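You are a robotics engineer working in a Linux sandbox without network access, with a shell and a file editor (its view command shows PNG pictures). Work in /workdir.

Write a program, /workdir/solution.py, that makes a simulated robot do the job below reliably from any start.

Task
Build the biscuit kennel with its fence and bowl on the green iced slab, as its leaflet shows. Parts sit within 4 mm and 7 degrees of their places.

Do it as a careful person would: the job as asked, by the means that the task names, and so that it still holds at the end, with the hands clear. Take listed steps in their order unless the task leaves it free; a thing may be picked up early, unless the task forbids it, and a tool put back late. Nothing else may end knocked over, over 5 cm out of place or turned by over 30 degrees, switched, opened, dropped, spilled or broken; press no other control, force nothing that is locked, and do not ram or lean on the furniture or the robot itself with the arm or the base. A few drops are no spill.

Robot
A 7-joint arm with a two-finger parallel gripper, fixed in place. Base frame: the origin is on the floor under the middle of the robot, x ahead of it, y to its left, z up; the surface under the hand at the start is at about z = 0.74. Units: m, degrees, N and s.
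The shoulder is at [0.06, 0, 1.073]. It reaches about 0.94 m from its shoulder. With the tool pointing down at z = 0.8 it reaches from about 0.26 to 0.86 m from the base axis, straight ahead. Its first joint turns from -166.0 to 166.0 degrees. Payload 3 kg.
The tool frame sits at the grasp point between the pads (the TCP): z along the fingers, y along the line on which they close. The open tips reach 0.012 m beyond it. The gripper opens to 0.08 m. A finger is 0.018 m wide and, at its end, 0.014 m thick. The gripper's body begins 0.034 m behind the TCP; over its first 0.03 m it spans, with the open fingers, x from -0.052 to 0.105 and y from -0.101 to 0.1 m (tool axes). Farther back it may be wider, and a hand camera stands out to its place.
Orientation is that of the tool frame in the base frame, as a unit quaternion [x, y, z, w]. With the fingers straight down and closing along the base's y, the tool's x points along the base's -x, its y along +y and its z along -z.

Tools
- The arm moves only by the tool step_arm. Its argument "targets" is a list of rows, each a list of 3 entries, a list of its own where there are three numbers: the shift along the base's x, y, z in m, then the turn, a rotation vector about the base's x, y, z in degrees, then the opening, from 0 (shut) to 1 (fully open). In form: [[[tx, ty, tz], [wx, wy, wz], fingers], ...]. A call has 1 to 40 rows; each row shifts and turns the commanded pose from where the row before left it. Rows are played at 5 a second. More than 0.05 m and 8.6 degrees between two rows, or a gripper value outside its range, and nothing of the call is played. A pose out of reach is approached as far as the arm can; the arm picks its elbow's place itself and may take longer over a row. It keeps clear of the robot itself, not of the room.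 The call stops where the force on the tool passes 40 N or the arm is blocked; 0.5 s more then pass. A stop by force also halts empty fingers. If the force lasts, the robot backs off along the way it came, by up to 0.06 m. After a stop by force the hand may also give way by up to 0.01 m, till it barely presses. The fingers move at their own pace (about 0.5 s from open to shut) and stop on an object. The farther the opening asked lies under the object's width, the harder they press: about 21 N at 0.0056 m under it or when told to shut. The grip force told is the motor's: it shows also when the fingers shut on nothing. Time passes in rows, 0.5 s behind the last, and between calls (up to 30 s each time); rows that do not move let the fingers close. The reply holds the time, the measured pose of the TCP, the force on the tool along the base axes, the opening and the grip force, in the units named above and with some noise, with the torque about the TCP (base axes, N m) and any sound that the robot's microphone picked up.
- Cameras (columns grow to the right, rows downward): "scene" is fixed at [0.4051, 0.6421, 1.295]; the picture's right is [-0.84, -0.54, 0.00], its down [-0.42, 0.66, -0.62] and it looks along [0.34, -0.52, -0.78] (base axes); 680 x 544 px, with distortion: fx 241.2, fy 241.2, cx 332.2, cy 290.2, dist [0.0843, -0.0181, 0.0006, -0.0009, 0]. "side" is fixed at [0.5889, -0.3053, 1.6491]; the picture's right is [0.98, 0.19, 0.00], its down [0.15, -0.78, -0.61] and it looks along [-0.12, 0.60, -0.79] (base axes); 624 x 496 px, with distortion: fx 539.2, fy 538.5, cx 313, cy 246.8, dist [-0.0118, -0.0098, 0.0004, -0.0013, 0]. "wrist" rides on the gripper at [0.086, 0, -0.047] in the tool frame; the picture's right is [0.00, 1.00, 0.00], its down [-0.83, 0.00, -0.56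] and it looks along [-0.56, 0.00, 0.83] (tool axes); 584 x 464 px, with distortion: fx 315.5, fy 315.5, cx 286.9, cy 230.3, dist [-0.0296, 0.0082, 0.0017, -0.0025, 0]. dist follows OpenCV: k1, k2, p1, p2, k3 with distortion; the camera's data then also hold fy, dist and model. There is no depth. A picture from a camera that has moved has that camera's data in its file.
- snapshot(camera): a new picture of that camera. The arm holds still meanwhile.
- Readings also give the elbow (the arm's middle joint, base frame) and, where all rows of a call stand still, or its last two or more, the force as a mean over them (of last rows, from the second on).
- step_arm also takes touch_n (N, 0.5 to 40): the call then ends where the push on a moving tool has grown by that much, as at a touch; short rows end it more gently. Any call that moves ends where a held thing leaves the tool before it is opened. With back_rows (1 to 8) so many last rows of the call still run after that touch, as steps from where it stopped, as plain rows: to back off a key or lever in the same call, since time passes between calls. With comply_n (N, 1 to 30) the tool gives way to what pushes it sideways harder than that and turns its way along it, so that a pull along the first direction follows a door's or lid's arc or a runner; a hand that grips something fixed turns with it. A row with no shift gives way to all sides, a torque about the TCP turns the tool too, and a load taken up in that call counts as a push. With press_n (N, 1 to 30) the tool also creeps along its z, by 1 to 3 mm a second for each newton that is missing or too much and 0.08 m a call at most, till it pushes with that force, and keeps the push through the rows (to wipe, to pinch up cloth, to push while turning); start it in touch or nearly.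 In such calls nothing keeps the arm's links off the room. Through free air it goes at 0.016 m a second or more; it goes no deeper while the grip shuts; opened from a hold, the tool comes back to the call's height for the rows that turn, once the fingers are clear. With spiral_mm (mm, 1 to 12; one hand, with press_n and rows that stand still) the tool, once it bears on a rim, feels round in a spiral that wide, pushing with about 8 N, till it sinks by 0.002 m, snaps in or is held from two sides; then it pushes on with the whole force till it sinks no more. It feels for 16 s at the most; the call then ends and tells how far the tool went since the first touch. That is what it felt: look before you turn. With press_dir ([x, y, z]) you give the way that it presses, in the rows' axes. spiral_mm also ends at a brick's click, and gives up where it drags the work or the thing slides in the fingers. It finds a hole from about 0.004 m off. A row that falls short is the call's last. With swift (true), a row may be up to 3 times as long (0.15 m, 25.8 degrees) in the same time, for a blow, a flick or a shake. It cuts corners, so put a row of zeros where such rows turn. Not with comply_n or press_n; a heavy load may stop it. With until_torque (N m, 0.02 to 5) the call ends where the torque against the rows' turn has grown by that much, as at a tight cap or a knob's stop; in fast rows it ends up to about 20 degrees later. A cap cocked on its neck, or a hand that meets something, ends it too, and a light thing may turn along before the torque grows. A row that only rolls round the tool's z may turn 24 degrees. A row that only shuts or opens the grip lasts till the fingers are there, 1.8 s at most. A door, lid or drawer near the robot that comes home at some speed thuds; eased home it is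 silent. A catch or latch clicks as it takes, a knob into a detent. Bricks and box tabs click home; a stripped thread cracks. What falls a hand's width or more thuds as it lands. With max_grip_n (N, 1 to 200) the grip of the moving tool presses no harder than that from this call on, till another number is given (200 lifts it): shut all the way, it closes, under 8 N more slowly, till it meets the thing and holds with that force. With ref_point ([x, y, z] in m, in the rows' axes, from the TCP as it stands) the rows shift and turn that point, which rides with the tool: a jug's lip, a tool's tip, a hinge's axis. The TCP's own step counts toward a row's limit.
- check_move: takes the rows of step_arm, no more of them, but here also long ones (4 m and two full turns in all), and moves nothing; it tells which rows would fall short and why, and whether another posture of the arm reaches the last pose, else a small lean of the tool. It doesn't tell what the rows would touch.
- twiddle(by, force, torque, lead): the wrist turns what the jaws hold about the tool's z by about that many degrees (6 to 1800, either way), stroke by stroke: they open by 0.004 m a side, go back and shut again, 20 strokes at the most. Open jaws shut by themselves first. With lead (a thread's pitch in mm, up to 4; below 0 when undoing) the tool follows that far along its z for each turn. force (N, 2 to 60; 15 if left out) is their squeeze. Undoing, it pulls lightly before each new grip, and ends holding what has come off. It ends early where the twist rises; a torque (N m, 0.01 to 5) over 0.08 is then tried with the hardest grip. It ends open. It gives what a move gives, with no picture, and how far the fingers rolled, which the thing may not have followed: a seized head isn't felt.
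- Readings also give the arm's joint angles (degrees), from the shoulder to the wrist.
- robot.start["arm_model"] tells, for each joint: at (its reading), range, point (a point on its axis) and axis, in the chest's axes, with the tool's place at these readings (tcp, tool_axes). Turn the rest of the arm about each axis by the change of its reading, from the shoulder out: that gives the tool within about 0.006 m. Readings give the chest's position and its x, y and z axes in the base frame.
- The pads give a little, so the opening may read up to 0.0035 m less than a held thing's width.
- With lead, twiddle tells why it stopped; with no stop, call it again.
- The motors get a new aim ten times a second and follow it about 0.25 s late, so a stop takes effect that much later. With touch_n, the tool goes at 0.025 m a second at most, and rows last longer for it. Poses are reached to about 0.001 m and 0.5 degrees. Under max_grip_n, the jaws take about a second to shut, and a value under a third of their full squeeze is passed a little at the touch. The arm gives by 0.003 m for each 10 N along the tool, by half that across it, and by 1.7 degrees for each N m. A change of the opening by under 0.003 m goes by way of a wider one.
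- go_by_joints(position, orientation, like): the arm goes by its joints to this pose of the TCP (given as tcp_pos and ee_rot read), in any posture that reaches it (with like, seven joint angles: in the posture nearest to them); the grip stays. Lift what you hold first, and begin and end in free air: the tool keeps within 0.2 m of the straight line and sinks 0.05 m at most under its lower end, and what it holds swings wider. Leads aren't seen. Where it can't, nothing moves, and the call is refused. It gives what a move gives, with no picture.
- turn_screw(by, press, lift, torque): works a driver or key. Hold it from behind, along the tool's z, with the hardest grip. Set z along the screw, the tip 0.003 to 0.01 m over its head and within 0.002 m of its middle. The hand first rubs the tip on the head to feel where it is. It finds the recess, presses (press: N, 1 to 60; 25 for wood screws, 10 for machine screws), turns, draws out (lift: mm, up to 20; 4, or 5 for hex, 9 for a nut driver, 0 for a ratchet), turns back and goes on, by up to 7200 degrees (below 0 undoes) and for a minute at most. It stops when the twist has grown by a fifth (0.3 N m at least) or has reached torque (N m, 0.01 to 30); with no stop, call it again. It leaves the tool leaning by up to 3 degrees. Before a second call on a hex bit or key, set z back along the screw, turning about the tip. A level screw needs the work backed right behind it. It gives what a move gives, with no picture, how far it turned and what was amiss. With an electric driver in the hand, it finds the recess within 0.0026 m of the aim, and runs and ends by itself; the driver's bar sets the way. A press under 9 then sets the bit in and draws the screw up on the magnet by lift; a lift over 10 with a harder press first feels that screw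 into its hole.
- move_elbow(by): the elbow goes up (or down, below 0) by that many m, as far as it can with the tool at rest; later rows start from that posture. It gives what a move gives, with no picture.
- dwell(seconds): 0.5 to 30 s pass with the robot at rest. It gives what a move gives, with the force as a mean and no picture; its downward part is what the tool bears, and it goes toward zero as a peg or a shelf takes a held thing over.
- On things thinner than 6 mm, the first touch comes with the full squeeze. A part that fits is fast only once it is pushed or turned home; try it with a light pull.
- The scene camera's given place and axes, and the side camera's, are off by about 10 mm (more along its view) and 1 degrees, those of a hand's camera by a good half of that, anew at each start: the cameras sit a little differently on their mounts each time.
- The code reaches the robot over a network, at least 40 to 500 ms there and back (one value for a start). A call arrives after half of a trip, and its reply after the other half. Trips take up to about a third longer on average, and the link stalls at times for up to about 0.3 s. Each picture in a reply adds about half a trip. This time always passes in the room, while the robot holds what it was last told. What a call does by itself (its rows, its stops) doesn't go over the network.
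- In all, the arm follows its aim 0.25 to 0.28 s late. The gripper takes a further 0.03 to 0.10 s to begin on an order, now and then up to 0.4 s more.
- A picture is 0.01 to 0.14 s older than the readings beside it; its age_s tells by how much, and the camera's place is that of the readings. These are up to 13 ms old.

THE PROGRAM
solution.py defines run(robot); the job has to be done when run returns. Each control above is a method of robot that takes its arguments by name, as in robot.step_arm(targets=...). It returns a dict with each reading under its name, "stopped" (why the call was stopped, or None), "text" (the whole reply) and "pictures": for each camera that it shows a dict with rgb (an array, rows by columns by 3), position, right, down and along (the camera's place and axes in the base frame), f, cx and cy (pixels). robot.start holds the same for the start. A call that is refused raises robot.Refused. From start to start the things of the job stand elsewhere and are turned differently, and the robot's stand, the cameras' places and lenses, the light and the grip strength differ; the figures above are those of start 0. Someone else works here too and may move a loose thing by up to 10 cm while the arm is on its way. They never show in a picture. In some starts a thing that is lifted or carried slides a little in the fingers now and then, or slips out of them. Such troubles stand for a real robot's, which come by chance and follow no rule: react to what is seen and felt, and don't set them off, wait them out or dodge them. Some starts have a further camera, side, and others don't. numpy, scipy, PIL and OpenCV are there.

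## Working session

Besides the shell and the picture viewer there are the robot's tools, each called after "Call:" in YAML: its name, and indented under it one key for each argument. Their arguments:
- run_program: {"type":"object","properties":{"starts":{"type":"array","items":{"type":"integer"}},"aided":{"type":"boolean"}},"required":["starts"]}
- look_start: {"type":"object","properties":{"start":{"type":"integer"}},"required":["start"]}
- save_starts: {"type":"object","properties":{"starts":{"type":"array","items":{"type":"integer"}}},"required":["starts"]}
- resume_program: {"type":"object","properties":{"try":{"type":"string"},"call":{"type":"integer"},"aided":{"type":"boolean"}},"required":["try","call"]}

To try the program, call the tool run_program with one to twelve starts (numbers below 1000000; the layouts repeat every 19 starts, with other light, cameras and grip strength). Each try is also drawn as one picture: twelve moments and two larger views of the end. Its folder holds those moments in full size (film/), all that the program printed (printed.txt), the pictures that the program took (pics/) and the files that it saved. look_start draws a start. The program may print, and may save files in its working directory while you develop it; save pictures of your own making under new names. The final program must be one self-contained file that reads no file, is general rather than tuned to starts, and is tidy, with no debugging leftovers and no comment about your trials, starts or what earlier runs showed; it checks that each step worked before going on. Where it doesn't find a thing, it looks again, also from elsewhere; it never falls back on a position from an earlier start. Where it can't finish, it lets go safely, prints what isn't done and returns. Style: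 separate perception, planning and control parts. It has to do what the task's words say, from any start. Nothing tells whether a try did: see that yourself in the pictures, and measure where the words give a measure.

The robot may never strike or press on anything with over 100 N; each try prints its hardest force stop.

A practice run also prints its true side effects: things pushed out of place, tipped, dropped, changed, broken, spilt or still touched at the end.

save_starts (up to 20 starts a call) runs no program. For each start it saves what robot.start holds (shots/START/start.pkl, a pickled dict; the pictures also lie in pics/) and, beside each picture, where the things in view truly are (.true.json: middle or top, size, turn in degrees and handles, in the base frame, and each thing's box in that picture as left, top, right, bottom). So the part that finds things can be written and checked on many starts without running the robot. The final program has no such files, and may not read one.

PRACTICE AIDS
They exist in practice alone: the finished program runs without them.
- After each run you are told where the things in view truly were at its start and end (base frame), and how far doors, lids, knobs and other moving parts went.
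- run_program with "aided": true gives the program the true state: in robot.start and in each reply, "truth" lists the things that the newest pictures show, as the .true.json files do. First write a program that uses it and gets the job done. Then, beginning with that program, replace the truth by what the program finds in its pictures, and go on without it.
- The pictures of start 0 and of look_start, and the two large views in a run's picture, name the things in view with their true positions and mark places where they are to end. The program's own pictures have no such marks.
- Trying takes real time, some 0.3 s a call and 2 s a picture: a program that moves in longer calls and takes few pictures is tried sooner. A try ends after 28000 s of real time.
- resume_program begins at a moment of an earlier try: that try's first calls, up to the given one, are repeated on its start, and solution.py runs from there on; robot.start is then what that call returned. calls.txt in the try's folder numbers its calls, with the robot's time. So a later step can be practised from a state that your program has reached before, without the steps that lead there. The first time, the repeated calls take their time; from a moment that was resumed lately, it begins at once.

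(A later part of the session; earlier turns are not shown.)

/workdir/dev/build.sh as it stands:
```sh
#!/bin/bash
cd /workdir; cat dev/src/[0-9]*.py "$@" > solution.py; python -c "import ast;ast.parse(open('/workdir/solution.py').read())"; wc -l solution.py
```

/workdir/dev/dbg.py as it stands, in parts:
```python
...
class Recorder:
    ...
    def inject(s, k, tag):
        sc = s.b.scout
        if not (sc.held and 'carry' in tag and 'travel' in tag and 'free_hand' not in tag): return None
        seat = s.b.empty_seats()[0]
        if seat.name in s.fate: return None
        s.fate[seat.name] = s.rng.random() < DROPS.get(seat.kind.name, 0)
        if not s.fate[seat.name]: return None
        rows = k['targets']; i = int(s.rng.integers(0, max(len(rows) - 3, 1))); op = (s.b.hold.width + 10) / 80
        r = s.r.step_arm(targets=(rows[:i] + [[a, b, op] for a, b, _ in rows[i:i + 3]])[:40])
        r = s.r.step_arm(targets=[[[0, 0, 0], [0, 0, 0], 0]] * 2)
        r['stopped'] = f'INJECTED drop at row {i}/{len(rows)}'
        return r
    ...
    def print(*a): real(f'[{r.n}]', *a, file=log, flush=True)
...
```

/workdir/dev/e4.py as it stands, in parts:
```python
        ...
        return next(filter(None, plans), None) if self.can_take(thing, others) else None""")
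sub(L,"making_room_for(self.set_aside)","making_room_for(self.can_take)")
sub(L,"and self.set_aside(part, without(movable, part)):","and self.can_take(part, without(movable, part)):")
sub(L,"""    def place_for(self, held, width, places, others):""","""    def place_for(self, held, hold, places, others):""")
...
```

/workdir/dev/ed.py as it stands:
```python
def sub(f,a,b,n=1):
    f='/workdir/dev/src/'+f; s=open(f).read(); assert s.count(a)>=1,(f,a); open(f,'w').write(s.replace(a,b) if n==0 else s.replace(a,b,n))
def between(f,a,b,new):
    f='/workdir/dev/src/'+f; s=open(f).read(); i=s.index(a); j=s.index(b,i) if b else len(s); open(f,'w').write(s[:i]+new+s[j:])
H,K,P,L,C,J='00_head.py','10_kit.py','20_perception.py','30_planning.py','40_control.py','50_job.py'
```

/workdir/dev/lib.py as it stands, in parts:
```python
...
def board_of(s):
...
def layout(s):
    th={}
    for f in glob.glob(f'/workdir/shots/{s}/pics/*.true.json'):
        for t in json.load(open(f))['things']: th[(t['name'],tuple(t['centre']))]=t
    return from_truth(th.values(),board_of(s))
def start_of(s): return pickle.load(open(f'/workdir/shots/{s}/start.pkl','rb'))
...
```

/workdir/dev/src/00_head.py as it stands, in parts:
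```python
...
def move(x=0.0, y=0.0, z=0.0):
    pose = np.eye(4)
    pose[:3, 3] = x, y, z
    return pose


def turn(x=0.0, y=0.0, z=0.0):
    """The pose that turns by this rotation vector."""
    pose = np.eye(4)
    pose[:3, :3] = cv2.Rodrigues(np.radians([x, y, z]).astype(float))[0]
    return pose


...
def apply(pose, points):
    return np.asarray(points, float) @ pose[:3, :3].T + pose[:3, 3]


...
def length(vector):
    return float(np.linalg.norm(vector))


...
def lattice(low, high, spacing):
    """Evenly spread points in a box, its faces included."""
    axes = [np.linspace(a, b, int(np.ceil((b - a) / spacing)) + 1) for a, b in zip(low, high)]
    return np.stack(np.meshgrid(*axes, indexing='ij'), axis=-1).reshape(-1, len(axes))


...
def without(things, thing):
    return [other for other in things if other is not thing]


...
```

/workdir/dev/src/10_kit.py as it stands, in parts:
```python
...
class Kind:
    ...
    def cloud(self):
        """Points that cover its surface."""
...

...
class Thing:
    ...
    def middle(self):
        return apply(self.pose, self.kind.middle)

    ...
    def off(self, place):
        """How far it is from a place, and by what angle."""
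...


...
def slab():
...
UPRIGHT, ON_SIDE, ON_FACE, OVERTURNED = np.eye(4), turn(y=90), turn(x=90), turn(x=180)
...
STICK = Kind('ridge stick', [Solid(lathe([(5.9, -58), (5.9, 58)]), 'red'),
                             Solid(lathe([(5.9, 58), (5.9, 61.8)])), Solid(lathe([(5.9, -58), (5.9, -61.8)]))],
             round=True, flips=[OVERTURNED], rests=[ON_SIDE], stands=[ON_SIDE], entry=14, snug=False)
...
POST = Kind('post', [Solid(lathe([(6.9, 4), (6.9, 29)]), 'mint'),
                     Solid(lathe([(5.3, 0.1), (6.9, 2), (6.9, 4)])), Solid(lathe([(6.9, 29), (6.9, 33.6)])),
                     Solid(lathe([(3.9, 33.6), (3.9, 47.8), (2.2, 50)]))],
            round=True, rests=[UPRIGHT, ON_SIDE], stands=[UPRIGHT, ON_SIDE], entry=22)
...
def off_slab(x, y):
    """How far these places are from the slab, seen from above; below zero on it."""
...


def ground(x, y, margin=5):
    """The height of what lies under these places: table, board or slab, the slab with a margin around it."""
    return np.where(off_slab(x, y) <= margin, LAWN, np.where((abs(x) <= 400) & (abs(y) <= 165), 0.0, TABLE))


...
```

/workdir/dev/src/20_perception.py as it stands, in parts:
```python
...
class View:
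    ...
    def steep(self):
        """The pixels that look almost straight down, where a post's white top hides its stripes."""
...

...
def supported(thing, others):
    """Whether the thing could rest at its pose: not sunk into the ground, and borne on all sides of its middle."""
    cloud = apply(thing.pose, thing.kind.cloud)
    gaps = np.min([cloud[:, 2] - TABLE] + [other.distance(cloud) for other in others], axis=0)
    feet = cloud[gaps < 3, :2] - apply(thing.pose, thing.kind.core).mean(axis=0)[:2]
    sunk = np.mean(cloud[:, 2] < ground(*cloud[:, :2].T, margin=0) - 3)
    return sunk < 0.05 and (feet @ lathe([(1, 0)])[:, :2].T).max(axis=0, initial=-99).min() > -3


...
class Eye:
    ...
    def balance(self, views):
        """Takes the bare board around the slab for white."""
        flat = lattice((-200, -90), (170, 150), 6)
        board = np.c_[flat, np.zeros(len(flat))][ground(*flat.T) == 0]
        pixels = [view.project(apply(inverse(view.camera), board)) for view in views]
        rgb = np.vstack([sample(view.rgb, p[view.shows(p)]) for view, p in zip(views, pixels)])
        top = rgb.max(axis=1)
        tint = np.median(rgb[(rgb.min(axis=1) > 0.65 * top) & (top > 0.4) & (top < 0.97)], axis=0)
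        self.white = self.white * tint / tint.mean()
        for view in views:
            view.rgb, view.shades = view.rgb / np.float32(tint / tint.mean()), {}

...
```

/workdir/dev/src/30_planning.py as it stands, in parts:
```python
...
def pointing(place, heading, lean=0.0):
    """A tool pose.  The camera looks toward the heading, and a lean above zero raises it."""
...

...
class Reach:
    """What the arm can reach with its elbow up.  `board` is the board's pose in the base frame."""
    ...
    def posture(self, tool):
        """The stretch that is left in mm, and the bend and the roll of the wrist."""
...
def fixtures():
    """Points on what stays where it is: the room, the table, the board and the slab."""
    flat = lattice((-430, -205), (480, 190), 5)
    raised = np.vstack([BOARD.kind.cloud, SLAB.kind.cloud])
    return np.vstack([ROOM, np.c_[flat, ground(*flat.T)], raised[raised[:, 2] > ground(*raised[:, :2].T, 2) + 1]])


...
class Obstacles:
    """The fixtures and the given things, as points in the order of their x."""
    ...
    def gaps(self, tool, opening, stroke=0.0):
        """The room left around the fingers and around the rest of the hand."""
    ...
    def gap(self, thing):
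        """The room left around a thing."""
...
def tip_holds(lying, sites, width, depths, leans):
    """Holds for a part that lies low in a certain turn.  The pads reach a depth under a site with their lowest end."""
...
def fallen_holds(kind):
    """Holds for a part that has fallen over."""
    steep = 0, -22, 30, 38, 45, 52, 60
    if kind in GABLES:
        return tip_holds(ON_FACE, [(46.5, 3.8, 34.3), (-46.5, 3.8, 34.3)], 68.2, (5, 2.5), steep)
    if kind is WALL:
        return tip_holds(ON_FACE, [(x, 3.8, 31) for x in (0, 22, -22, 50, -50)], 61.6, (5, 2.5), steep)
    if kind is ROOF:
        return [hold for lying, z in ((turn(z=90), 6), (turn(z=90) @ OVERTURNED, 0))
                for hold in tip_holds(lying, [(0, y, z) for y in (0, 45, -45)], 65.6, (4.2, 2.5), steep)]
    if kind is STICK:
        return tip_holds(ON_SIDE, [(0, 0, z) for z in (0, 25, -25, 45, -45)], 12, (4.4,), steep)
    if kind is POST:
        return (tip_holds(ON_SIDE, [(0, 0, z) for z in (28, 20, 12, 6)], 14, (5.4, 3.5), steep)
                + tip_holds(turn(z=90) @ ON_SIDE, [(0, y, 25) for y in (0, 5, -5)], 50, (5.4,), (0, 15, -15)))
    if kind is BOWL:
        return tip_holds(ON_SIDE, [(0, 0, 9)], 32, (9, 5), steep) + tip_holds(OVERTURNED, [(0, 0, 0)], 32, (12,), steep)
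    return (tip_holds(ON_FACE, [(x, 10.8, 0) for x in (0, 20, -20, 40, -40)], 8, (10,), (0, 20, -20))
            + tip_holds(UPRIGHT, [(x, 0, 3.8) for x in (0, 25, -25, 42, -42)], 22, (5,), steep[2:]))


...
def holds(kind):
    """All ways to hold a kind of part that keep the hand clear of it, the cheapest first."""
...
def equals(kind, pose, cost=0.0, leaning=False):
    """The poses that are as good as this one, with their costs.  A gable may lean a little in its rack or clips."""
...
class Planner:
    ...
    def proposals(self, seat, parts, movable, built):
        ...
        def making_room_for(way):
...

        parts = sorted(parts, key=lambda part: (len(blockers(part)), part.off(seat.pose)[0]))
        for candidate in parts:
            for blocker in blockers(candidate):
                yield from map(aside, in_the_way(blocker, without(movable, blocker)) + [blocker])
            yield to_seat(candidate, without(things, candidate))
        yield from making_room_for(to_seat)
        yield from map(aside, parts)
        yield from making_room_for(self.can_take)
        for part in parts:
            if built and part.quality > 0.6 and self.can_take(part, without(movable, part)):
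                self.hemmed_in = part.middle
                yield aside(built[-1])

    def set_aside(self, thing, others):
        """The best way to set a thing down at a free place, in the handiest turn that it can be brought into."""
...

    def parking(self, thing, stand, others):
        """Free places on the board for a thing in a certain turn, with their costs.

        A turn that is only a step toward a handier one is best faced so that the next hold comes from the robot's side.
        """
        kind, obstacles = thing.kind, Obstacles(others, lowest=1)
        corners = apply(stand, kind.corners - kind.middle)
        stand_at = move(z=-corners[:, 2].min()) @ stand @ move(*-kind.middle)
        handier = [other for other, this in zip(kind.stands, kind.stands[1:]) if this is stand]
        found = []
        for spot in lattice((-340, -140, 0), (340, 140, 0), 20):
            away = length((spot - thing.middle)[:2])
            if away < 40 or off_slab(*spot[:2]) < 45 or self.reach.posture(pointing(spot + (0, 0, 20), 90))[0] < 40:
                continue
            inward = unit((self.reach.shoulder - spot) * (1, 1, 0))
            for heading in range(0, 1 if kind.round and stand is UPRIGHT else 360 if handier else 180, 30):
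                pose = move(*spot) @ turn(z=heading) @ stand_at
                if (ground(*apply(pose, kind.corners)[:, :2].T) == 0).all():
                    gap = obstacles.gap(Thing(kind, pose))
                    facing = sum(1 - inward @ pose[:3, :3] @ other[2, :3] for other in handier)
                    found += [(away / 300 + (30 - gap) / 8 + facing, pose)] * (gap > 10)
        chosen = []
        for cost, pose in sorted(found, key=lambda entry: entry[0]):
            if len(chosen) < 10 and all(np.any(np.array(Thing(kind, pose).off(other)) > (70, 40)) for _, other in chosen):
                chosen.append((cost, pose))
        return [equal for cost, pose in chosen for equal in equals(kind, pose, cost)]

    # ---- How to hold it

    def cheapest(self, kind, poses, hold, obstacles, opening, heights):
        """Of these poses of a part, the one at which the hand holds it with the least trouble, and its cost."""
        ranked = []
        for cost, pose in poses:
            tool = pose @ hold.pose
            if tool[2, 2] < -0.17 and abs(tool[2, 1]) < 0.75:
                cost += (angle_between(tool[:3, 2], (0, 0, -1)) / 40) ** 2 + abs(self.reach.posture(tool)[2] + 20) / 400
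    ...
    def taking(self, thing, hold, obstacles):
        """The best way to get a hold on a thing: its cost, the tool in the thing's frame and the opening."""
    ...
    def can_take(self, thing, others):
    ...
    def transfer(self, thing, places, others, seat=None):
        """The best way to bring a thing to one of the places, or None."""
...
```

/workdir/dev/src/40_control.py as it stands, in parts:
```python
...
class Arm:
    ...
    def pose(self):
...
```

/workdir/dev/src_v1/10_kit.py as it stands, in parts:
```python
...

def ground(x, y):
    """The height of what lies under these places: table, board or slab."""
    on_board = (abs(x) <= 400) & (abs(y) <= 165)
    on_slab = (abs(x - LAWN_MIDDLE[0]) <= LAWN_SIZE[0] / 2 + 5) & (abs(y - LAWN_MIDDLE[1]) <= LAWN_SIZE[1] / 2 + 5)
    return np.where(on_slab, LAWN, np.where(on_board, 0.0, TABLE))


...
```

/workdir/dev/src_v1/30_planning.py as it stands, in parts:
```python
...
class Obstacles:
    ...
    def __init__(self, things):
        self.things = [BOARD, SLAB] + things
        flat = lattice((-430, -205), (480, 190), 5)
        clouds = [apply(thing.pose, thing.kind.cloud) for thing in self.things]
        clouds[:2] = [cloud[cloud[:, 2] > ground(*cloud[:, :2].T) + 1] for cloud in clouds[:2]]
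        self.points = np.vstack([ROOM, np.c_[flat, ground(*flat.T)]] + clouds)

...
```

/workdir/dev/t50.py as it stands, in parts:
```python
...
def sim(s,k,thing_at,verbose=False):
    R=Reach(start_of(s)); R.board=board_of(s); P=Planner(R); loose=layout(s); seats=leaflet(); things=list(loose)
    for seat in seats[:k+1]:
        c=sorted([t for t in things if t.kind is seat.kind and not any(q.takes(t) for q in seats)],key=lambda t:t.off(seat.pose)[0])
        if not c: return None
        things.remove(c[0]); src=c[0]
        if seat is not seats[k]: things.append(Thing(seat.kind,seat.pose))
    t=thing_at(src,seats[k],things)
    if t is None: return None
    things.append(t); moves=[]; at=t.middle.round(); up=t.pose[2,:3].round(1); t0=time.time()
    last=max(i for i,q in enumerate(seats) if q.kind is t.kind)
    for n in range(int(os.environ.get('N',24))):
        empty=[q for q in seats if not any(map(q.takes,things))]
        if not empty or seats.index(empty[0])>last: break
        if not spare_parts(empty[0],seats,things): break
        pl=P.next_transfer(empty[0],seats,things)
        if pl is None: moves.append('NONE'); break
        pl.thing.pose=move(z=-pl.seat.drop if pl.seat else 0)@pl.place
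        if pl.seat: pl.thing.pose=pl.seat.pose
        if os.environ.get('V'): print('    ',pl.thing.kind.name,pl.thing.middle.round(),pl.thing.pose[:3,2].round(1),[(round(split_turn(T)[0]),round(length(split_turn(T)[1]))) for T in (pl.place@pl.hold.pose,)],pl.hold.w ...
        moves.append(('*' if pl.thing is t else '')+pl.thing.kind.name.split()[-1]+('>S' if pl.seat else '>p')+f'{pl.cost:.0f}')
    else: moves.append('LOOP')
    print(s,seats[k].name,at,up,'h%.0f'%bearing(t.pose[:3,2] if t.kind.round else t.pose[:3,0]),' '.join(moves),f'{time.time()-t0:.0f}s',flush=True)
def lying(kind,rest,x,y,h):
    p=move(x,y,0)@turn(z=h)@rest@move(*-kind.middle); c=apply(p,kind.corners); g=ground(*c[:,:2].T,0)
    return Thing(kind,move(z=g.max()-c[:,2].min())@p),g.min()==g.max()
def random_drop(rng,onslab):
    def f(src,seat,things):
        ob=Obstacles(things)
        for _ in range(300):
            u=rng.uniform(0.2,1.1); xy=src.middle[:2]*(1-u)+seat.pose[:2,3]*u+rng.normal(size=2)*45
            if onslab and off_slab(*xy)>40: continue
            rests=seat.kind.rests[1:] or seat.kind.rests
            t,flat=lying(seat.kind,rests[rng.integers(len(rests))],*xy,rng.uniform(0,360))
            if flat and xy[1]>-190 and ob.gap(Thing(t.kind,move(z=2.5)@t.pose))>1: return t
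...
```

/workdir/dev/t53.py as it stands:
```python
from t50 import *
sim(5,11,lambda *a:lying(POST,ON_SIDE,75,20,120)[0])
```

```bash
cd /workdir/dev; cat > e6.py <<'E'
from ed import *
between(L,"    def parking(self","    # ---- How to hold it",'''    def parking(self, thing, stand, others):
        """Free places on the board for a thing in a certain turn, with their costs.

        Where the turn is only a step toward a handier one, the cost of the next step counts as well.
        """
        def standing(spot, heading, turned):
            floor = apply(turned, kind.corners - kind.middle)[:, 2].min()
            return move(*spot[:2], -floor) @ turn(z=heading) @ turned @ move(*-kind.middle)

        def onward(parked):
            places = [(0, standing(parked.middle, heading, turned)) for turned in handier for heading in range(0, 360, 30)]
            plan = self.transfer(parked, [equal for _, pose in places for equal in equals(kind, pose)][:240], others)
            return plan.cost if plan else 40

        kind, obstacles, found, chosen = thing.kind, Obstacles(others, lowest=1), [], []
        handier = [other for other, this in zip(kind.stands, kind.stands[1:]) if this is stand]
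        for spot in lattice((-340, -140, 0), (340, 140, 0), 20):
            away = length((spot - thing.middle)[:2])
            if away < 40 or off_slab(*spot[:2]) < 45 or self.reach.posture(pointing(spot + (0, 0, 20), 90))[0] < 40:
                continue
            for heading in range(0, 1 if kind.round and stand is UPRIGHT else 360 if handier else 180, 30):
                parked = Thing(kind, standing(spot, heading, stand))
                if (ground(*apply(parked.pose, kind.corners)[:, :2].T) == 0).all() and (gap := obstacles.gap(parked)) > 10:
                    found.append((away / 300 + (20 - min(gap, 20)) / 4, parked))
        for cost, parked in sorted(found, key=lambda entry: entry[0]):
            if len(chosen) < 10 and all(np.any(np.array(parked.off(pose)) > (70, 40)) for _, pose in chosen):
                chosen.append((cost + (onward(parked) if handier else 0), parked.pose))
        return [equal for cost, pose in chosen for equal in equals(kind, pose, cost)]

''')
sub(L,"""            places = [(0, standing(parked.middle, heading, turned)) for turned in handier for heading in range(0, 360, 30)]
            plan = self.transfer(parked, [equal for _, pose in places for equal in equals(kind, pose)][:240], others)
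""","""            headings = range(0, 1 if kind.round and handier[0] is UPRIGHT else 360, 30)
            poses = [standing(parked.middle, heading, handier[0]) for heading in headings]
            plan = self.transfer(parked, [equal for pose in poses for equal in equals(kind, pose)], others)
""")
sub(L,"(20 - min(gap, 20)) / 4","(30 - gap) / 8")
E
python e6.py; V=1 N=9 python t53.py; (timeout 500 python t50.py 1 40 > t50_1.txt 2>&1 & timeout 500 python t50.py 2 40 > t50_2.txt 2>&1; wait); cat t50_1.txt t50_2.txt
```

```text
     post [180.  20.  25.] [0. 0. 1.] [(75, 0)] 14
     post [120. -80.  25.] [0. 0. 1.] [(90, 0)] 14
     post [ 100. -140.    7.] [1. 0. 0.] [(180, 38)] 14
     post [112. -13.  43.] [0. 0. 1.] [(120, 0)] 14
     post [112.  35.  43.] [0. 0. 1.] [(135, 0)] 14
     post [ 160. -140.   25.] [0. 0. 1.] [(120, 45)] 14
     post [112. 115.  43.] [0. 0. 1.] [(60, 8)] 14
5 post 4 [75. 20. 25.] [-1.  0.  0.] h0 post>p3 post>p3 *post>p57 post>S3 post>S3 *post>p9 *post>S3 90s
Still running in the background as job /tmp/bash_jobs.1000/401bfbdd8d9b (pid 6784).
```

```bash
cd /workdir/dev; cat t50_1.txt t50_2.txt | cut -c1-260
```

```text
8 bowl [82. 25. 34.] [-1.  0.  0.] h0 stick>p5 roof>p5 roof>p7 wall>p2 wall>p2 gable>p3 *bowl>p18 gable>S1 wall>S2 wall>S1 roof>S4 roof>S4 stick>S3 *bowl>p13 *bowl>S6 125s
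3 post 1 [ -4. -57.   7.] [-1.  0.  0.] h-41 post>S4 post>S4 post>S3 post>p3 post>p3 post>p4 bowl>p6 stick>p5 roof>p6 roof>p7 wall>p2 wall>p3 gable>p3 gable>p4 gable>p3 gable>p3 gable>p3 gable>p3 gable>p3 gable>p3 gable>p3 gable>p3 gable>p3 gable>p3 LOOP 372s
15 left wall [-168.  -28.    4.] [0. 1. 0.] h90 *wall>p16 *wall>p8 *wall>S1 17s
10 side rail [158.  73.  11.] [0. 1. 0.] h90 rail>S3 rail>p6 post>p5 post>p3 *rail>p50 post>S3 post>S5 rail>S5 *rail>p53 *rail>p52 *rail>p52 *rail>p52 *rail>p52 *rail>p52 *rail>p52 *rail>p52 *rail>p52 *rail>p52 *rail>p52 *rail>p52 *rail>p52 *rail>p52 *rail>p52
9 left roof [157.  -4.  12.] [-0.5  0.  -0.9] h-14 roof>S5 NONE 4s
9 ridge stick [90. 30. 24.] [-1.  0.  0.] h80 NONE 57s
12 ridge stick [162. -62.   6.] [-1.  0.  0.] h90 *stick>S3 1s
12 right wall [-161.  -12.    4.] [0. 1. 0.] h90 wall>S1 post>p2 *wall>p19 *wall>p17 post>p4 *wall>S10 42s
1 post 2 [ 83. -64.   7.] [-1.  0.  0.] h0 post>S3 post>S3 post>p3 post>p3 *post>p17 post>S3 post>S3 *post>p8 *post>S3 110s
10 right roof [144. -66.  12.] [-0.5  0.  -0.9] h138 NONE 2s
```

```bash
cd /workdir/dev; cat > e7.py <<'E'
from ed import *
sub(L,"making_room_for(self.can_take)","making_room_for(self.set_aside)")
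sub(L,"and self.can_take(part, without(movable, part)):","and self.set_aside(part, without(movable, part)):")
sub(L,"""        return tip_holds(ON_SIDE, [(0, 0, 9)], 32, (9, 5), steep) + tip_holds(OVERTURNED, [(0, 0, 0)], 32, (12,), steep)
""","""        return (tip_holds(ON_SIDE, [(0, 0, 9)], 32, (9, 5), steep) + tip_holds(OVERTURNED, [(0, 0, 0)], 32, (12,), steep)
                + tip_holds(turn(z=90) @ ON_SIDE, [(-10, 0, 9)], 18, (10,), (0, 15, -15)))
""")
E
python e7.py; cat > t53.py <<'E'
from t50 import *
for s,k,t in ((3,8,lying(POST,ON_SIDE,-4,-57,-41)[0]),(9,6,lying(STICK,ON_SIDE,90,30,80)[0])):
    R=Reach(start_of(s)); R.board=board_of(s); P=Planner(R); others=[x for x in layout(s) if length(x.middle-t.middle)<200]; ob=Obstacles(others); print(R.shoulder,[(x.kind.name,x.middle.round()) for x in others])
    for ob in (Obstacles(others),Obstacles([])):
      n=0
      for h in holds(t.kind):
        c,pick,op=P.taking(t,h,ob)
        if c<np.inf and n<5:
            n+=1; T=t.pose@pick; print(round(h.cost,1),round(c,1),h.width,h.play,T[:3,3].round(1),T[:3,2].round(2),ob.gaps(T,op))
      print('--')
E
python t53.py
```

```text
[-155.59 -557.68  323.8 ] [('post', array([   3., -180.,   16.])), ('post', array([  41., -190.,   16.])), ('post', array([-163., -159.,   25.])), ('bowl', array([ 148., -136.,    9.]))]
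8.3 3.3 14 6 [ -0.4 -60.1  18.3] [ 0.38 -0.33 -0.87] (1.3730249366476195, 9.284768687359813)
--
8.3 3.3 14 6 [ -0.4 -60.1  18.3] [ 0.38 -0.33 -0.87] (1.3730249366476195, 9.284768687359813)
--
[-205.73 -557.96  323.9 ] [('roof', array([215.,  85.,  12.])), ('ridge stick', array([269., -26.,  14.])), ('post', array([   3., -105.,   25.])), ('post', array([  86., -103.,   25.]))]
--
--
```

```bash
cd /workdir/dev; cat > e8.py <<'E'
from ed import *
sub(L,"[(0, 0, z) for z in (0, 25, -25, 45, -45)], 12, (4.4,), steep)","[(0, 0, z) for z in sorted(range(-56, 57, 7), key=abs)], 12, (4.4,), steep[:4])")
sub(L,"""                + tip_holds(turn(z=90) @ ON_SIDE, [(0, y, 25)""","""                + tip_holds(ON_SIDE, [(0, 0, 44)], 7.8, (4.5,), (0, 20))
                + tip_holds(turn(z=90) @ ON_SIDE, [(0, y, 25)""")
sub(L,"np.c_[flat, ground(*flat.T)], raised[raised[:, 2] > ground(*raised[:, :2].T, 2) + 1]])","np.c_[flat, ground(*flat.T)], raised[raised[:, 2] > 1]])")
sub(K,"def ground(x, y, margin=5):","def ground(x, y):")
sub(K,"table, board or slab, the slab with a margin around it.","table, board or slab.")
sub(K,"off_slab(x, y) <= margin","off_slab(x, y) <= 0")
sub(P,"ground(*cloud[:, :2].T, margin=0)","ground(*cloud[:, :2].T)")
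sub(P,"[ground(*flat.T) == 0]","[off_slab(*flat.T) > 5]")
E
python e8.py; grep -n "ground(" src/*.py | cut -c1-150; sed -i 's/ground(\*c\[:,:2\].T,0)/ground(*c[:,:2].T)/; s/        if pl.seat: pl.thing.pose=pl.seat.pose/        if pl.seat: pl.thing.pose=pl.seat.pose\n        elif pl.thing.kind in (RAIL,BOWL,ROOF) and 0.2<abs(pl.place[2,2])<0.87: pl.thing.pose=lying(pl.thing.kind,UPRIGHT,*pl.thing.middle[:2],bearing(pl.place[:3,0]))[0].pose/; s/up=t.pose\[2,:3\].round(1);/up=t.pose[2,:3].round(1); hh=bearing(t.pose[:3,2] if t.kind.round else t.pose[:3,0]);/; s/%bearing(t.pose\[:3,2\] if t.kind.round else t.pose\[:3,0\]),/%hh,/; s/rests=seat.kind.rests\[1:\] or seat.kind.rests/rests=seat.kind.rests[:1] if seat.kind in (ROOF,STICK) else seat.kind.rests[1:]+seat.kind.rests[:1]*(seat.kind in (BOWL,RAIL))*2/' t50.py; python -c "
from lib import *
print(len(fixtures()))"; (timeout 550 python t50.py 3 40 > t50_1.txt 2>&1 & timeout 550 python t50.py 4 40 > t50_2.txt 2>&1; wait); cat t50_1.txt t50_2.txt | cut -c1-230
```

```text
src/10_kit.py:191:def ground(x, y):
src/20_perception.py:253:    sunk = np.mean(cloud[:, 2] < ground(*cloud[:, :2].T) - 3)
src/20_perception.py:347:            places = np.c_[flat, ground(*flat.T) + lift - floor]
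src/20_perception.py:367:        filled[(cells[:, 2] < ground(cells[:, 0], cells[:, 1]) - 1).reshape(self.SHAPE).T] = -1
src/30_planning.py:87:    return np.vstack([ROOM, np.c_[flat, ground(*flat.T)], raised[raised[:, 2] > 1]])
src/30_planning.py:139:        at_fingers = min(finger_gap(points, opening, stroke), (tips[:, 2] - ground(*tips[:, :2].T)).min())
src/30_planning.py:367:                if (ground(*apply(parked.pose, kind.corners)[:, :2].T) == 0).all() and (gap := obstacles.gap(parked)) > 10:
src/50_job.py:48:        target = np.r_[spot, ground(*spot)]
28800
2 post 3 [-97. -12.  25.] [-1.  0.  0.] h-21 post>p3 post>p4 bowl>p6 stick>p5 roof>p7 roof>p13 wall>p3 wall>p3 gable>p3 *post>p48 gable>S1 wall>S1 wall>S1 roof>S4 roof>S4 stick>S3 bowl>S6 post>S4 post>S3 post>S4 *post>p18 *post>p1
6 right roof [169.  24.  12.] [0. 0. 1.] h-179 *roof>S4 2s
10 front rail [130. -28.   4.] [0. 0. 1.] h-135 rail>p6 post>p6 post>p4 post>p3 *rail>p17 post>S3 post>S3 post>S5 *rail>S9 rail>S4 69s
13 front rail [ 68. -44.   4.] [0. 0. 1.] h180 NONE 11s
7 post 4 [ 86. 106.  25.] [-1.  0.  0.] h105 post>p3 *post>p16 post>S3 *post>S10 153s
6 left wall [-167.  -36.    4.] [0. 1. 0.] h-58 *wall>p21 *wall>p7 *wall>S1 21s
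7 ridge stick [166.  17.   6.] [-1.  0.  0.] h-93 *stick>S3 1s
5 front rail [133. -70.  11.] [0. 1. 0.] h-117 *rail>p47 *rail>S4 12s
15 left wall [-164.  -42.    4.] [0. 1. 0.] h-66 *wall>p17 *wall>p15 post>p3 *wall>S10 46s
7 post 4 [-157.   80.    7.] [-1.  0.  0.] h1 *post>p49 *post>p15 *post>p9 *post>S3 153s
0 front rail [162. -70.   4.] [0. 0. 1.] h-134 *rail>S8 2s
```

```bash
cd /workdir/dev; python t5.py 2 11 | cut -c1-110 > t5_new.txt; grep -c . t5_new.txt; grep "NO PLAN\|PARK" t5_new.txt; awk '{print $(NF-1)}' t5_new.txt | tr '\n' ' '; sed -i "s/^LIMIT, DROPS = .*/LIMIT, DROPS = 3200, {'closed gable': .15, 'doorway gable': .15, 'side wall': .2, 'roof': .25, 'ridge stick': .35, 'bowl': .25, 'post': .15, 'rail': .2}/" dbg.py; sed -i "s/rows = k\['targets'\]; i = int(s.rng.integers(0, max(len(rows) - 3, 1)))/rows = k['targets']; i = int(s.rng.integers(len(rows) \/\/ 3, max(len(rows) - 3, len(rows) \/\/ 3 + 1)))/" dbg.py; grep -n "integers" dbg.py | cut -c1-200; ./build.sh dev/dbg.py
```

```text
28
2.0 1.1 1.3 1.3 4.0 5.6 2.0 6.1 4.0 2.7 2.7 3.9 2.4 2.1 1.1 1.1 1.3 1.6 3.9 3.8 2.0 6.2 4.1 2.8 2.9 2.7 2.4 2.2 20:        rows = k['targets']; i = int(s.rng.integers(len(rows) // 3, max(len(rows) - 3, len(rows) // 3 + 1))); op = (s.b.hold.width + 10) / 80
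2025 solution.py
```

Call:
run_program:
  starts: [88,89,90,91,92,93,94,96]
  aided: true

```text
start 88: the program ran to its end; ended at 1104 s after 386 calls; force stops 0; side effects: none; picture: runs/016_start88/film.png
truly, at the start (base frame, m): closed biscuit gable middle [0.49, 0.663, 0.799], turned -45.0 degrees; biscuit doorway gable middle [0.437, 0.61, 0.799], turned -45.0 degrees; biscuit side wall middle [0.384, 0.557, 0.78], turned -45.0 degrees; biscuit side wall middle [0.331, 0.504, 0.78], turned -45.0 degrees; dark biscuit roof middle [0.812, 0.299, 0.761], turned -45.0 degrees; dark biscuit roof middle [0.887, 0.202, 0.761], turned -54.0 degrees; red striped ridge stick middle [0.772, 0.182, 0.763], turned 45.0 degrees; green striped fence post middle [0.559, 0.312, 0.774], turned -52.0 degrees; green striped fence post middle [0.38, 0.522, 0.774], turned 163.0 degrees; green striped fence post middle [0.68, 0.039, 0.765], turned 163.0 degrees; green striped fence post middle [0.503, 0.243, 0.765], turned -169.0 degrees; pink wafer rail middle [0.734, 0.143, 0.76], turned -45.0 degrees; pink wafer rail middle [0.695, 0.104, 0.76], turned -45.0 degrees; little carob bowl middle [0.58, 0.181, 0.758], turned 10.0 degrees
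truly, at the end (base frame, m): closed biscuit gable middle [0.637, 0.495, 0.817], turned -45.0 degrees; biscuit doorway gable middle [0.581, 0.439, 0.817], turned -45.0 degrees; biscuit side wall middle [0.636, 0.439, 0.798], turned -135.0 degrees; biscuit side wall middle [0.58, 0.495, 0.798], turned -135.0 degrees; dark biscuit roof middle [0.8, 0.301, 0.761], turned 135.0 degrees; dark biscuit roof middle [0.587, 0.495, 0.857], turned 135.0 degrees; red striped ridge stick middle [0.772, 0.182, 0.763], turned 45.0 degrees; green striped fence post middle [0.559, 0.312, 0.774], turned -52.0 degrees; green striped fence post middle [0.38, 0.522, 0.774], turned 163.0 degrees; green striped fence post middle [0.68, 0.039, 0.765], turned 163.0 degrees; green striped fence post middle [0.503, 0.243, 0.765], turned -169.0 degrees; pink wafer rail middle [0.734, 0.143, 0.76], turned -45.0 degrees; pink wafer rail middle [0.695, 0.104, 0.76], turned -45.0 degrees; little carob bowl middle [0.58, 0.181, 0.758], turned 10.0 degrees; iced lawn slab middle [0.64, 0.428, 0.763], turned -45.0 degrees; white baking board middle [0.599, 0.391, 0.751], turned -45.0 degrees

start 89: the program ran to its end; ended at 1113 s after 464 calls; force stops 0; side effects: none; picture: runs/016_start89/film.png
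truly, at the start (base frame, m): closed biscuit gable middle [0.455, 0.698, 0.799], turned -45.0 degrees; biscuit doorway gable middle [0.402, 0.645, 0.799], turned -45.0 degrees; biscuit side wall middle [0.349, 0.592, 0.78], turned -45.0 degrees; biscuit side wall middle [0.296, 0.539, 0.78], turned -45.0 degrees; dark biscuit roof middle [0.776, 0.334, 0.761], turned -45.0 degrees; dark biscuit roof middle [0.869, 0.233, 0.761], turned 75.0 degrees; red striped ridge stick middle [0.737, 0.217, 0.763], turned 45.0 degrees; green striped fence post middle [0.476, 0.61, 0.774], turned -176.0 degrees; green striped fence post middle [0.416, 0.588, 0.774], turned 168.0 degrees; green striped fence post middle [0.446, 0.535, 0.774], turned 156.0 degrees; green striped fence post middle [0.469, 0.256, 0.765], turned 129.0 degrees; pink wafer rail middle [0.699, 0.178, 0.76], turned -45.0 degrees; pink wafer rail middle [0.66, 0.139, 0.76], turned -45.0 degrees; little carob bowl middle [0.575, 0.217, 0.758], turned -134.0 degrees
truly, at the end (base frame, m): closed biscuit gable middle [0.6, 0.531, 0.817], turned -45.0 degrees; biscuit doorway gable middle [0.543, 0.475, 0.817], turned -45.0 degrees; biscuit side wall middle [0.599, 0.475, 0.798], turned -135.0 degrees; biscuit side wall middle [0.543, 0.531, 0.798], turned -135.0 degrees; dark biscuit roof middle [0.546, 0.528, 0.857], turned -45.0 degrees; dark biscuit roof middle [0.596, 0.477, 0.857], turned 135.0 degrees; red striped ridge stick middle [0.571, 0.503, 0.873], turned 135.0 degrees; green striped fence post middle [0.668, 0.372, 0.792], turned -56.0 degrees; green striped fence post middle [0.725, 0.429, 0.792], turned 94.0 degrees; green striped fence post middle [0.634, 0.337, 0.792], turned -150.0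 degrees; green striped fence post middle [0.577, 0.394, 0.792], turned 129.0 degrees; pink wafer rail middle [0.697, 0.4, 0.805], turned 45.0 degrees; pink wafer rail middle [0.606, 0.365, 0.805], turned 135.0 degrees; little carob bowl middle [0.661, 0.432, 0.776], turned -95.0 degrees; iced lawn slab middle [0.603, 0.465, 0.763], turned -45.0 degrees; white baking board middle [0.564, 0.426, 0.751], turned -45.0 degrees

start 90: the program ran to its end; ended at 3094 s after 1123 calls; force stops 0; side effects: none; picture: runs/016_start90/film.png
truly, at the start (base frame, m): closed biscuit gable middle [0.419, 0.663, 0.799], turned -45.0 degrees; biscuit doorway gable middle [0.366, 0.61, 0.799], turned -45.0 degrees; biscuit side wall middle [0.313, 0.556, 0.78], turned -45.0 degrees; biscuit side wall middle [0.26, 0.503, 0.78], turned -45.0 degrees; dark biscuit roof middle [0.741, 0.298, 0.761], turned -45.0 degrees; dark biscuit roof middle [0.836, 0.154, 0.761], turned 138.0 degrees; red striped ridge stick middle [0.702, 0.181, 0.763], turned 45.0 degrees; green striped fence post middle [0.33, 0.589, 0.774], turned -20.0 degrees; green striped fence post middle [0.344, 0.391, 0.774], turned -156.0 degrees; green striped fence post middle [0.284, 0.441, 0.774], turned 75.0 degrees; green striped fence post middle [0.547, 0.273, 0.774], turned 150.0 degrees; pink wafer rail middle [0.663, 0.143, 0.76], turned -45.0 degrees; pink wafer rail middle [0.624, 0.104, 0.76], turned -45.0 degrees; little carob bowl middle [0.593, 0.229, 0.758], turned -142.0 degrees
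truly, at the end (base frame, m): closed biscuit gable middle [0.564, 0.497, 0.817], turned -45.0 degrees; biscuit doorway gable middle [0.508, 0.44, 0.817], turned -45.0 degrees; biscuit side wall middle [0.564, 0.44, 0.798], turned -135.0 degrees; biscuit side wall middle [0.507, 0.496, 0.798], turned -135.0 degrees; dark biscuit roof middle [0.561, 0.443, 0.857], turned -45.0 degrees; dark biscuit roof middle [0.511, 0.494, 0.857], turned 135.0 degrees; red striped ridge stick middle [0.536, 0.469, 0.873], turned 135.0 degrees; green striped fence post middle [0.543, 0.179, 0.774], turned -140.0 degrees; green striped fence post middle [0.599, 0.302, 0.792], turned -156.0 degrees; green striped fence post middle [0.633, 0.336, 0.792], turned 75.0 degrees; green striped fence post middle [0.543, 0.359, 0.792], turned 164.0 degrees; pink wafer rail middle [0.663, 0.143, 0.76], turned -45.0 degrees; pink wafer rail middle [0.624, 0.104, 0.76], turned -45.0 degrees; little carob bowl middle [0.625, 0.397, 0.776], turned -172.0 degrees; white baking board middle [0.529, 0.39, 0.751], turned -45.0 degrees; iced lawn slab middle [0.568, 0.429, 0.763], turned -45.0 degrees

start 91: the program ran to its end; ended at 1337 s after 602 calls; force stops 0; side effects: none; picture: runs/016_start91/film.png
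truly, at the start (base frame, m): closed biscuit gable middle [0.384, 0.627, 0.799], turned -45.0 degrees; biscuit doorway gable middle [0.331, 0.574, 0.799], turned -45.0 degrees; biscuit side wall middle [0.278, 0.521, 0.78], turned -45.0 degrees; biscuit side wall middle [0.225, 0.468, 0.78], turned -45.0 degrees; dark biscuit roof middle [0.706, 0.263, 0.761], turned -45.0 degrees; dark biscuit roof middle [0.796, 0.101, 0.761], turned 136.0 degrees; red striped ridge stick middle [0.666, 0.146, 0.763], turned 45.0 degrees; green striped fence post middle [0.185, 0.417, 0.765], turned 13.0 degrees; green striped fence post middle [0.508, 0.074, 0.765], turned 8.0 degrees; green striped fence post middle [0.45, 0.289, 0.774], turned -127.0 degrees; green striped fence post middle [0.223, 0.518, 0.774], turned 156.0 degrees; pink wafer rail middle [0.628, 0.108, 0.76], turned -45.0 degrees; pink wafer rail middle [0.589, 0.069, 0.76], turned -45.0 degrees; little carob bowl middle [0.547, 0.166, 0.758], turned 128.0 degrees; white baking board middle [0.493, 0.355, 0.751], turned -45.0 degrees
truly, at the end (base frame, m): closed biscuit gable middle [0.529, 0.46, 0.817], turned -45.0 degrees; biscuit doorway gable middle [0.472, 0.404, 0.817], turned -45.0 degrees; biscuit side wall middle [0.529, 0.403, 0.798], turned -135.0 degrees; biscuit side wall middle [0.472, 0.46, 0.798], turned -135.0 degrees; dark biscuit roof middle [0.475, 0.457, 0.857], turned -45.0 degrees; dark biscuit roof middle [0.526, 0.407, 0.857], turned 135.0 degrees; red striped ridge stick middle [0.502, 0.434, 0.873], turned -45.0 degrees; green striped fence post middle [0.598, 0.301, 0.792], turned 41.0 degrees; green striped fence post middle [0.563, 0.266, 0.792], turned 54.0 degrees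; green striped fence post middle [0.507, 0.324, 0.792], turned -126.0 degrees; green striped fence post middle [0.654, 0.357, 0.792], turned 66.0 degrees; pink wafer rail middle [0.632, 0.278, 0.753], turned 38.0 degrees; pink wafer rail middle [0.626, 0.329, 0.805], turned 45.0 degrees; little carob bowl middle [0.59, 0.362, 0.776], turned -151.0 degrees; iced lawn slab middle [0.532, 0.394, 0.763], turned -45.0 degrees; white baking board middle [0.493, 0.355, 0.751], turned -45.0 degrees

start 92: the program ran to its end; ended at 908 s after 384 calls; force stops 0; side effects: none; picture: runs/016_start92/film.png
truly, at the start (base frame, m): closed biscuit gable middle [0.455, 0.698, 0.799], turned -45.0 degrees; biscuit doorway gable middle [0.402, 0.645, 0.799], turned -45.0 degrees; biscuit side wall middle [0.349, 0.592, 0.78], turned -45.0 degrees; biscuit side wall middle [0.296, 0.539, 0.78], turned -45.0 degrees; dark biscuit roof middle [0.776, 0.334, 0.761], turned -45.0 degrees; dark biscuit roof middle [0.851, 0.26, 0.761], turned -45.0 degrees; red striped ridge stick middle [0.737, 0.217, 0.763], turned 45.0 degrees; green striped fence post middle [0.47, 0.438, 0.774], turned 132.0 degrees; green striped fence post middle [0.448, 0.559, 0.774], turned 139.0 degrees; green striped fence post middle [0.303, 0.58, 0.774], turned -100.0 degrees; green striped fence post middle [0.648, 0.269, 0.774], turned -71.0 degrees; pink wafer rail middle [0.699, 0.178, 0.76], turned -45.0 degrees; pink wafer rail middle [0.66, 0.139, 0.76], turned -45.0 degrees; little carob bowl middle [0.571, 0.208, 0.758], turned -72.0 degrees
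truly, at the end (base frame, m): closed biscuit gable middle [0.6, 0.531, 0.817], turned -45.0 degrees; biscuit doorway gable middle [0.543, 0.475, 0.817], turned -45.0 degrees; biscuit side wall middle [0.6, 0.474, 0.798], turned -135.0 degrees; biscuit side wall middle [0.543, 0.532, 0.798], turned -135.0 degrees; dark biscuit roof middle [0.546, 0.529, 0.857], turned -45.0 degrees; dark biscuit roof middle [0.597, 0.478, 0.857], turned -45.0 degrees; red striped ridge stick middle [0.572, 0.503, 0.873], turned -44.0 degrees; green striped fence post middle [0.578, 0.393, 0.792], turned -167.0 degrees; green striped fence post middle [0.669, 0.371, 0.792], turned -135.0 degrees; green striped fence post middle [0.725, 0.427, 0.792], turned -175.0 degrees; green striped fence post middle [0.634, 0.337, 0.792], turned -42.0 degrees; pink wafer rail middle [0.697, 0.399, 0.805], turned 45.0 degrees; pink wafer rail middle [0.606, 0.366, 0.805], turned 135.0 degrees; little carob bowl middle [0.66, 0.432, 0.776], turned -29.0 degrees; iced lawn slab middle [0.603, 0.464, 0.763], turned -45.0 degrees; white baking board middle [0.564, 0.426, 0.751], turned -45.0 degrees

start 93: the program ran to its end; ended at 1919 s after 673 calls; force stops 0; side effects: none; picture: runs/016_start93/film.png
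truly, at the start (base frame, m): closed biscuit gable middle [0.525, 0.698, 0.799], turned -45.0 degrees; biscuit doorway gable middle [0.472, 0.645, 0.799], turned -45.0 degrees; biscuit side wall middle [0.419, 0.592, 0.78], turned -45.0 degrees; biscuit side wall middle [0.366, 0.539, 0.78], turned -45.0 degrees; dark biscuit roof middle [0.847, 0.334, 0.761], turned -45.0 degrees; dark biscuit roof middle [0.914, 0.232, 0.761], turned -102.0 degrees; red striped ridge stick middle [0.808, 0.217, 0.763], turned 45.0 degrees; green striped fence post middle [0.567, 0.601, 0.774], turned -154.0 degrees; green striped fence post middle [0.363, 0.599, 0.774], turned -42.0 degrees; green striped fence post middle [0.49, 0.673, 0.774], turned 100.0 degrees; green striped fence post middle [0.837, 0.133, 0.774], turned 144.0 degrees; pink wafer rail middle [0.769, 0.178, 0.76], turned -45.0 degrees; pink wafer rail middle [0.73, 0.14, 0.76], turned -45.0 degrees; little carob bowl middle [0.485, 0.358, 0.758], turned 100.0 degrees
truly, at the end (base frame, m): closed biscuit gable middle [0.669, 0.532, 0.817], turned 135.0 degrees; biscuit doorway gable middle [0.613, 0.475, 0.817], turned -45.0 degrees; biscuit side wall middle [0.669, 0.475, 0.798], turned -135.0 degrees; biscuit side wall middle [0.612, 0.531, 0.798], turned -135.0 degrees; dark biscuit roof middle [0.616, 0.529, 0.857], turned -45.0 degrees; dark biscuit roof middle [0.666, 0.477, 0.857], turned -45.0 degrees; red striped ridge stick middle [0.642, 0.504, 0.873], turned 135.0 degrees; green striped fence post middle [0.795, 0.427, 0.792], turned -62.0 degrees; green striped fence post middle [0.738, 0.371, 0.792], turned -73.0 degrees; green striped fence post middle [0.648, 0.394, 0.792], turned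 100.0 degrees; green striped fence post middle [0.704, 0.337, 0.792], turned -167.0 degrees; pink wafer rail middle [0.766, 0.398, 0.805], turned 45.0 degrees; pink wafer rail middle [0.677, 0.365, 0.805], turned 136.0 degrees; little carob bowl middle [0.731, 0.432, 0.776], turned 120.0 degrees; iced lawn slab middle [0.673, 0.464, 0.763], turned -45.0 degrees; white baking board middle [0.634, 0.425, 0.751], turned -45.0 degrees

start 94: the program ran to its end; ended at 1905 s after 673 calls; force stops 0; side effects: none; picture: runs/016_start94/film.png
truly, at the start (base frame, m): closed biscuit gable middle [0.49, 0.592, 0.799], turned -45.0 degrees; biscuit doorway gable middle [0.437, 0.539, 0.799], turned -45.0 degrees; biscuit side wall middle [0.384, 0.486, 0.78], turned -45.0 degrees; biscuit side wall middle [0.331, 0.433, 0.78], turned -45.0 degrees; dark biscuit roof middle [0.812, 0.228, 0.761], turned -45.0 degrees; dark biscuit roof middle [0.886, 0.153, 0.761], turned -45.0 degrees; red striped ridge stick middle [0.772, 0.111, 0.763], turned 45.0 degrees; green striped fence post middle [0.38, 0.611, 0.774], turned 162.0 degrees; green striped fence post middle [0.456, 0.443, 0.774], turned -134.0 degrees; green striped fence post middle [0.252, 0.404, 0.765], turned -104.0 degrees; green striped fence post middle [0.501, 0.516, 0.774], turned 74.0 degrees; pink wafer rail middle [0.734, 0.072, 0.76], turned -45.0 degrees; pink wafer rail middle [0.695, 0.033, 0.76], turned -45.0 degrees; little carob bowl middle [0.489, 0.174, 0.75], turned -161.0 degrees
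truly, at the end (base frame, m): closed biscuit gable middle [0.635, 0.425, 0.817], turned -45.0 degrees; biscuit doorway gable middle [0.578, 0.369, 0.817], turned -45.0 degrees; biscuit side wall middle [0.635, 0.369, 0.798], turned -135.0 degrees; biscuit side wall middle [0.578, 0.426, 0.798], turned -135.0 degrees; dark biscuit roof middle [0.751, 0.085, 0.761], turned -63.0 degrees; dark biscuit roof middle [0.581, 0.422, 0.857], turned -45.0 degrees; red striped ridge stick middle [0.687, 0.147, 0.755], turned 135.0 degrees; green striped fence post middle [0.38, 0.611, 0.774], turned 162.0 degrees; green striped fence post middle [0.391, 0.335, 0.756], turned 45.0 degrees; green striped fence post middle [0.252, 0.404, 0.765], turned -104.0 degrees; green striped fence post middle [0.501, 0.516, 0.774], turned 74.0 degrees; pink wafer rail middle [0.732, 0.071, 0.76], turned -44.0 degrees; pink wafer rail middle [0.695, 0.033, 0.76], turned -45.0 degrees; little carob bowl middle [0.771, 0.235, 0.758], turned 95.0 degrees; white baking board middle [0.6, 0.32, 0.751], turned -45.0 degrees; iced lawn slab middle [0.639, 0.359, 0.763], turned -45.0 degrees

start 96: the program ran to its end; ended at 2206 s after 777 calls; force stops 1, the hardest at 40 N; side effects: none; picture: runs/016_start96/film.png
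truly, at the start (base frame, m): closed biscuit gable middle [0.454, 0.557, 0.799], turned -45.0 degrees; biscuit doorway gable middle [0.401, 0.504, 0.799], turned -45.0 degrees; biscuit side wall middle [0.348, 0.451, 0.78], turned -45.0 degrees; biscuit side wall middle [0.295, 0.398, 0.78], turned -45.0 degrees; dark biscuit roof middle [0.776, 0.193, 0.761], turned -45.0 degrees; dark biscuit roof middle [0.851, 0.118, 0.761], turned -45.0 degrees; red striped ridge stick middle [0.737, 0.076, 0.763], turned 45.0 degrees; green striped fence post middle [0.583, 0.07, 0.774], turned -40.0 degrees; green striped fence post middle [0.417, 0.424, 0.774], turned 151.0 degrees; green striped fence post middle [0.491, 0.09, 0.765], turned -81.0 degrees; green striped fence post middle [0.452, 0.289, 0.774], turned 88.0 degrees; pink wafer rail middle [0.699, 0.037, 0.76], turned -45.0 degrees; pink wafer rail middle [0.66, -0.002, 0.76], turned -45.0 degrees; little carob bowl middle [0.406, 0.183, 0.75], turned 107.0 degrees; white baking board middle [0.564, 0.284, 0.751], turned -45.0 degrees; iced lawn slab middle [0.603, 0.323, 0.763], turned -45.0 degrees
truly, at the end (base frame, m): closed biscuit gable middle [0.605, 0.387, 0.817], turned -44.0 degrees; biscuit doorway gable middle [0.55, 0.329, 0.817], turned -44.0 degrees; biscuit side wall middle [0.606, 0.33, 0.798], turned -134.0 degrees; biscuit side wall middle [0.375, 0.333, 0.753], turned -135.0 degrees; dark biscuit roof middle [0.776, 0.193, 0.761], turned -45.0 degrees; dark biscuit roof middle [0.851, 0.118, 0.761], turned -45.0 degrees; red striped ridge stick middle [0.737, 0.076, 0.763], turned 45.0 degrees; green striped fence post middle [0.583, 0.07, 0.774], turned -40.0 degrees; green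 striped fence post middle [0.295, 0.546, 0.756], turned 55.0 degrees; green striped fence post middle [0.491, 0.09, 0.765], turned -81.0 degrees; green striped fence post middle [0.452, 0.289, 0.774], turned 88.0 degrees; pink wafer rail middle [0.699, 0.037, 0.76], turned -45.0 degrees; pink wafer rail middle [0.66, -0.002, 0.76], turned -45.0 degrees; little carob bowl middle [0.406, 0.183, 0.75], turned 107.0 degrees; white baking board middle [0.564, 0.284, 0.751], turned -45.0 degrees; iced lawn slab middle [0.61, 0.32, 0.763], turned -44.0 degrees
```

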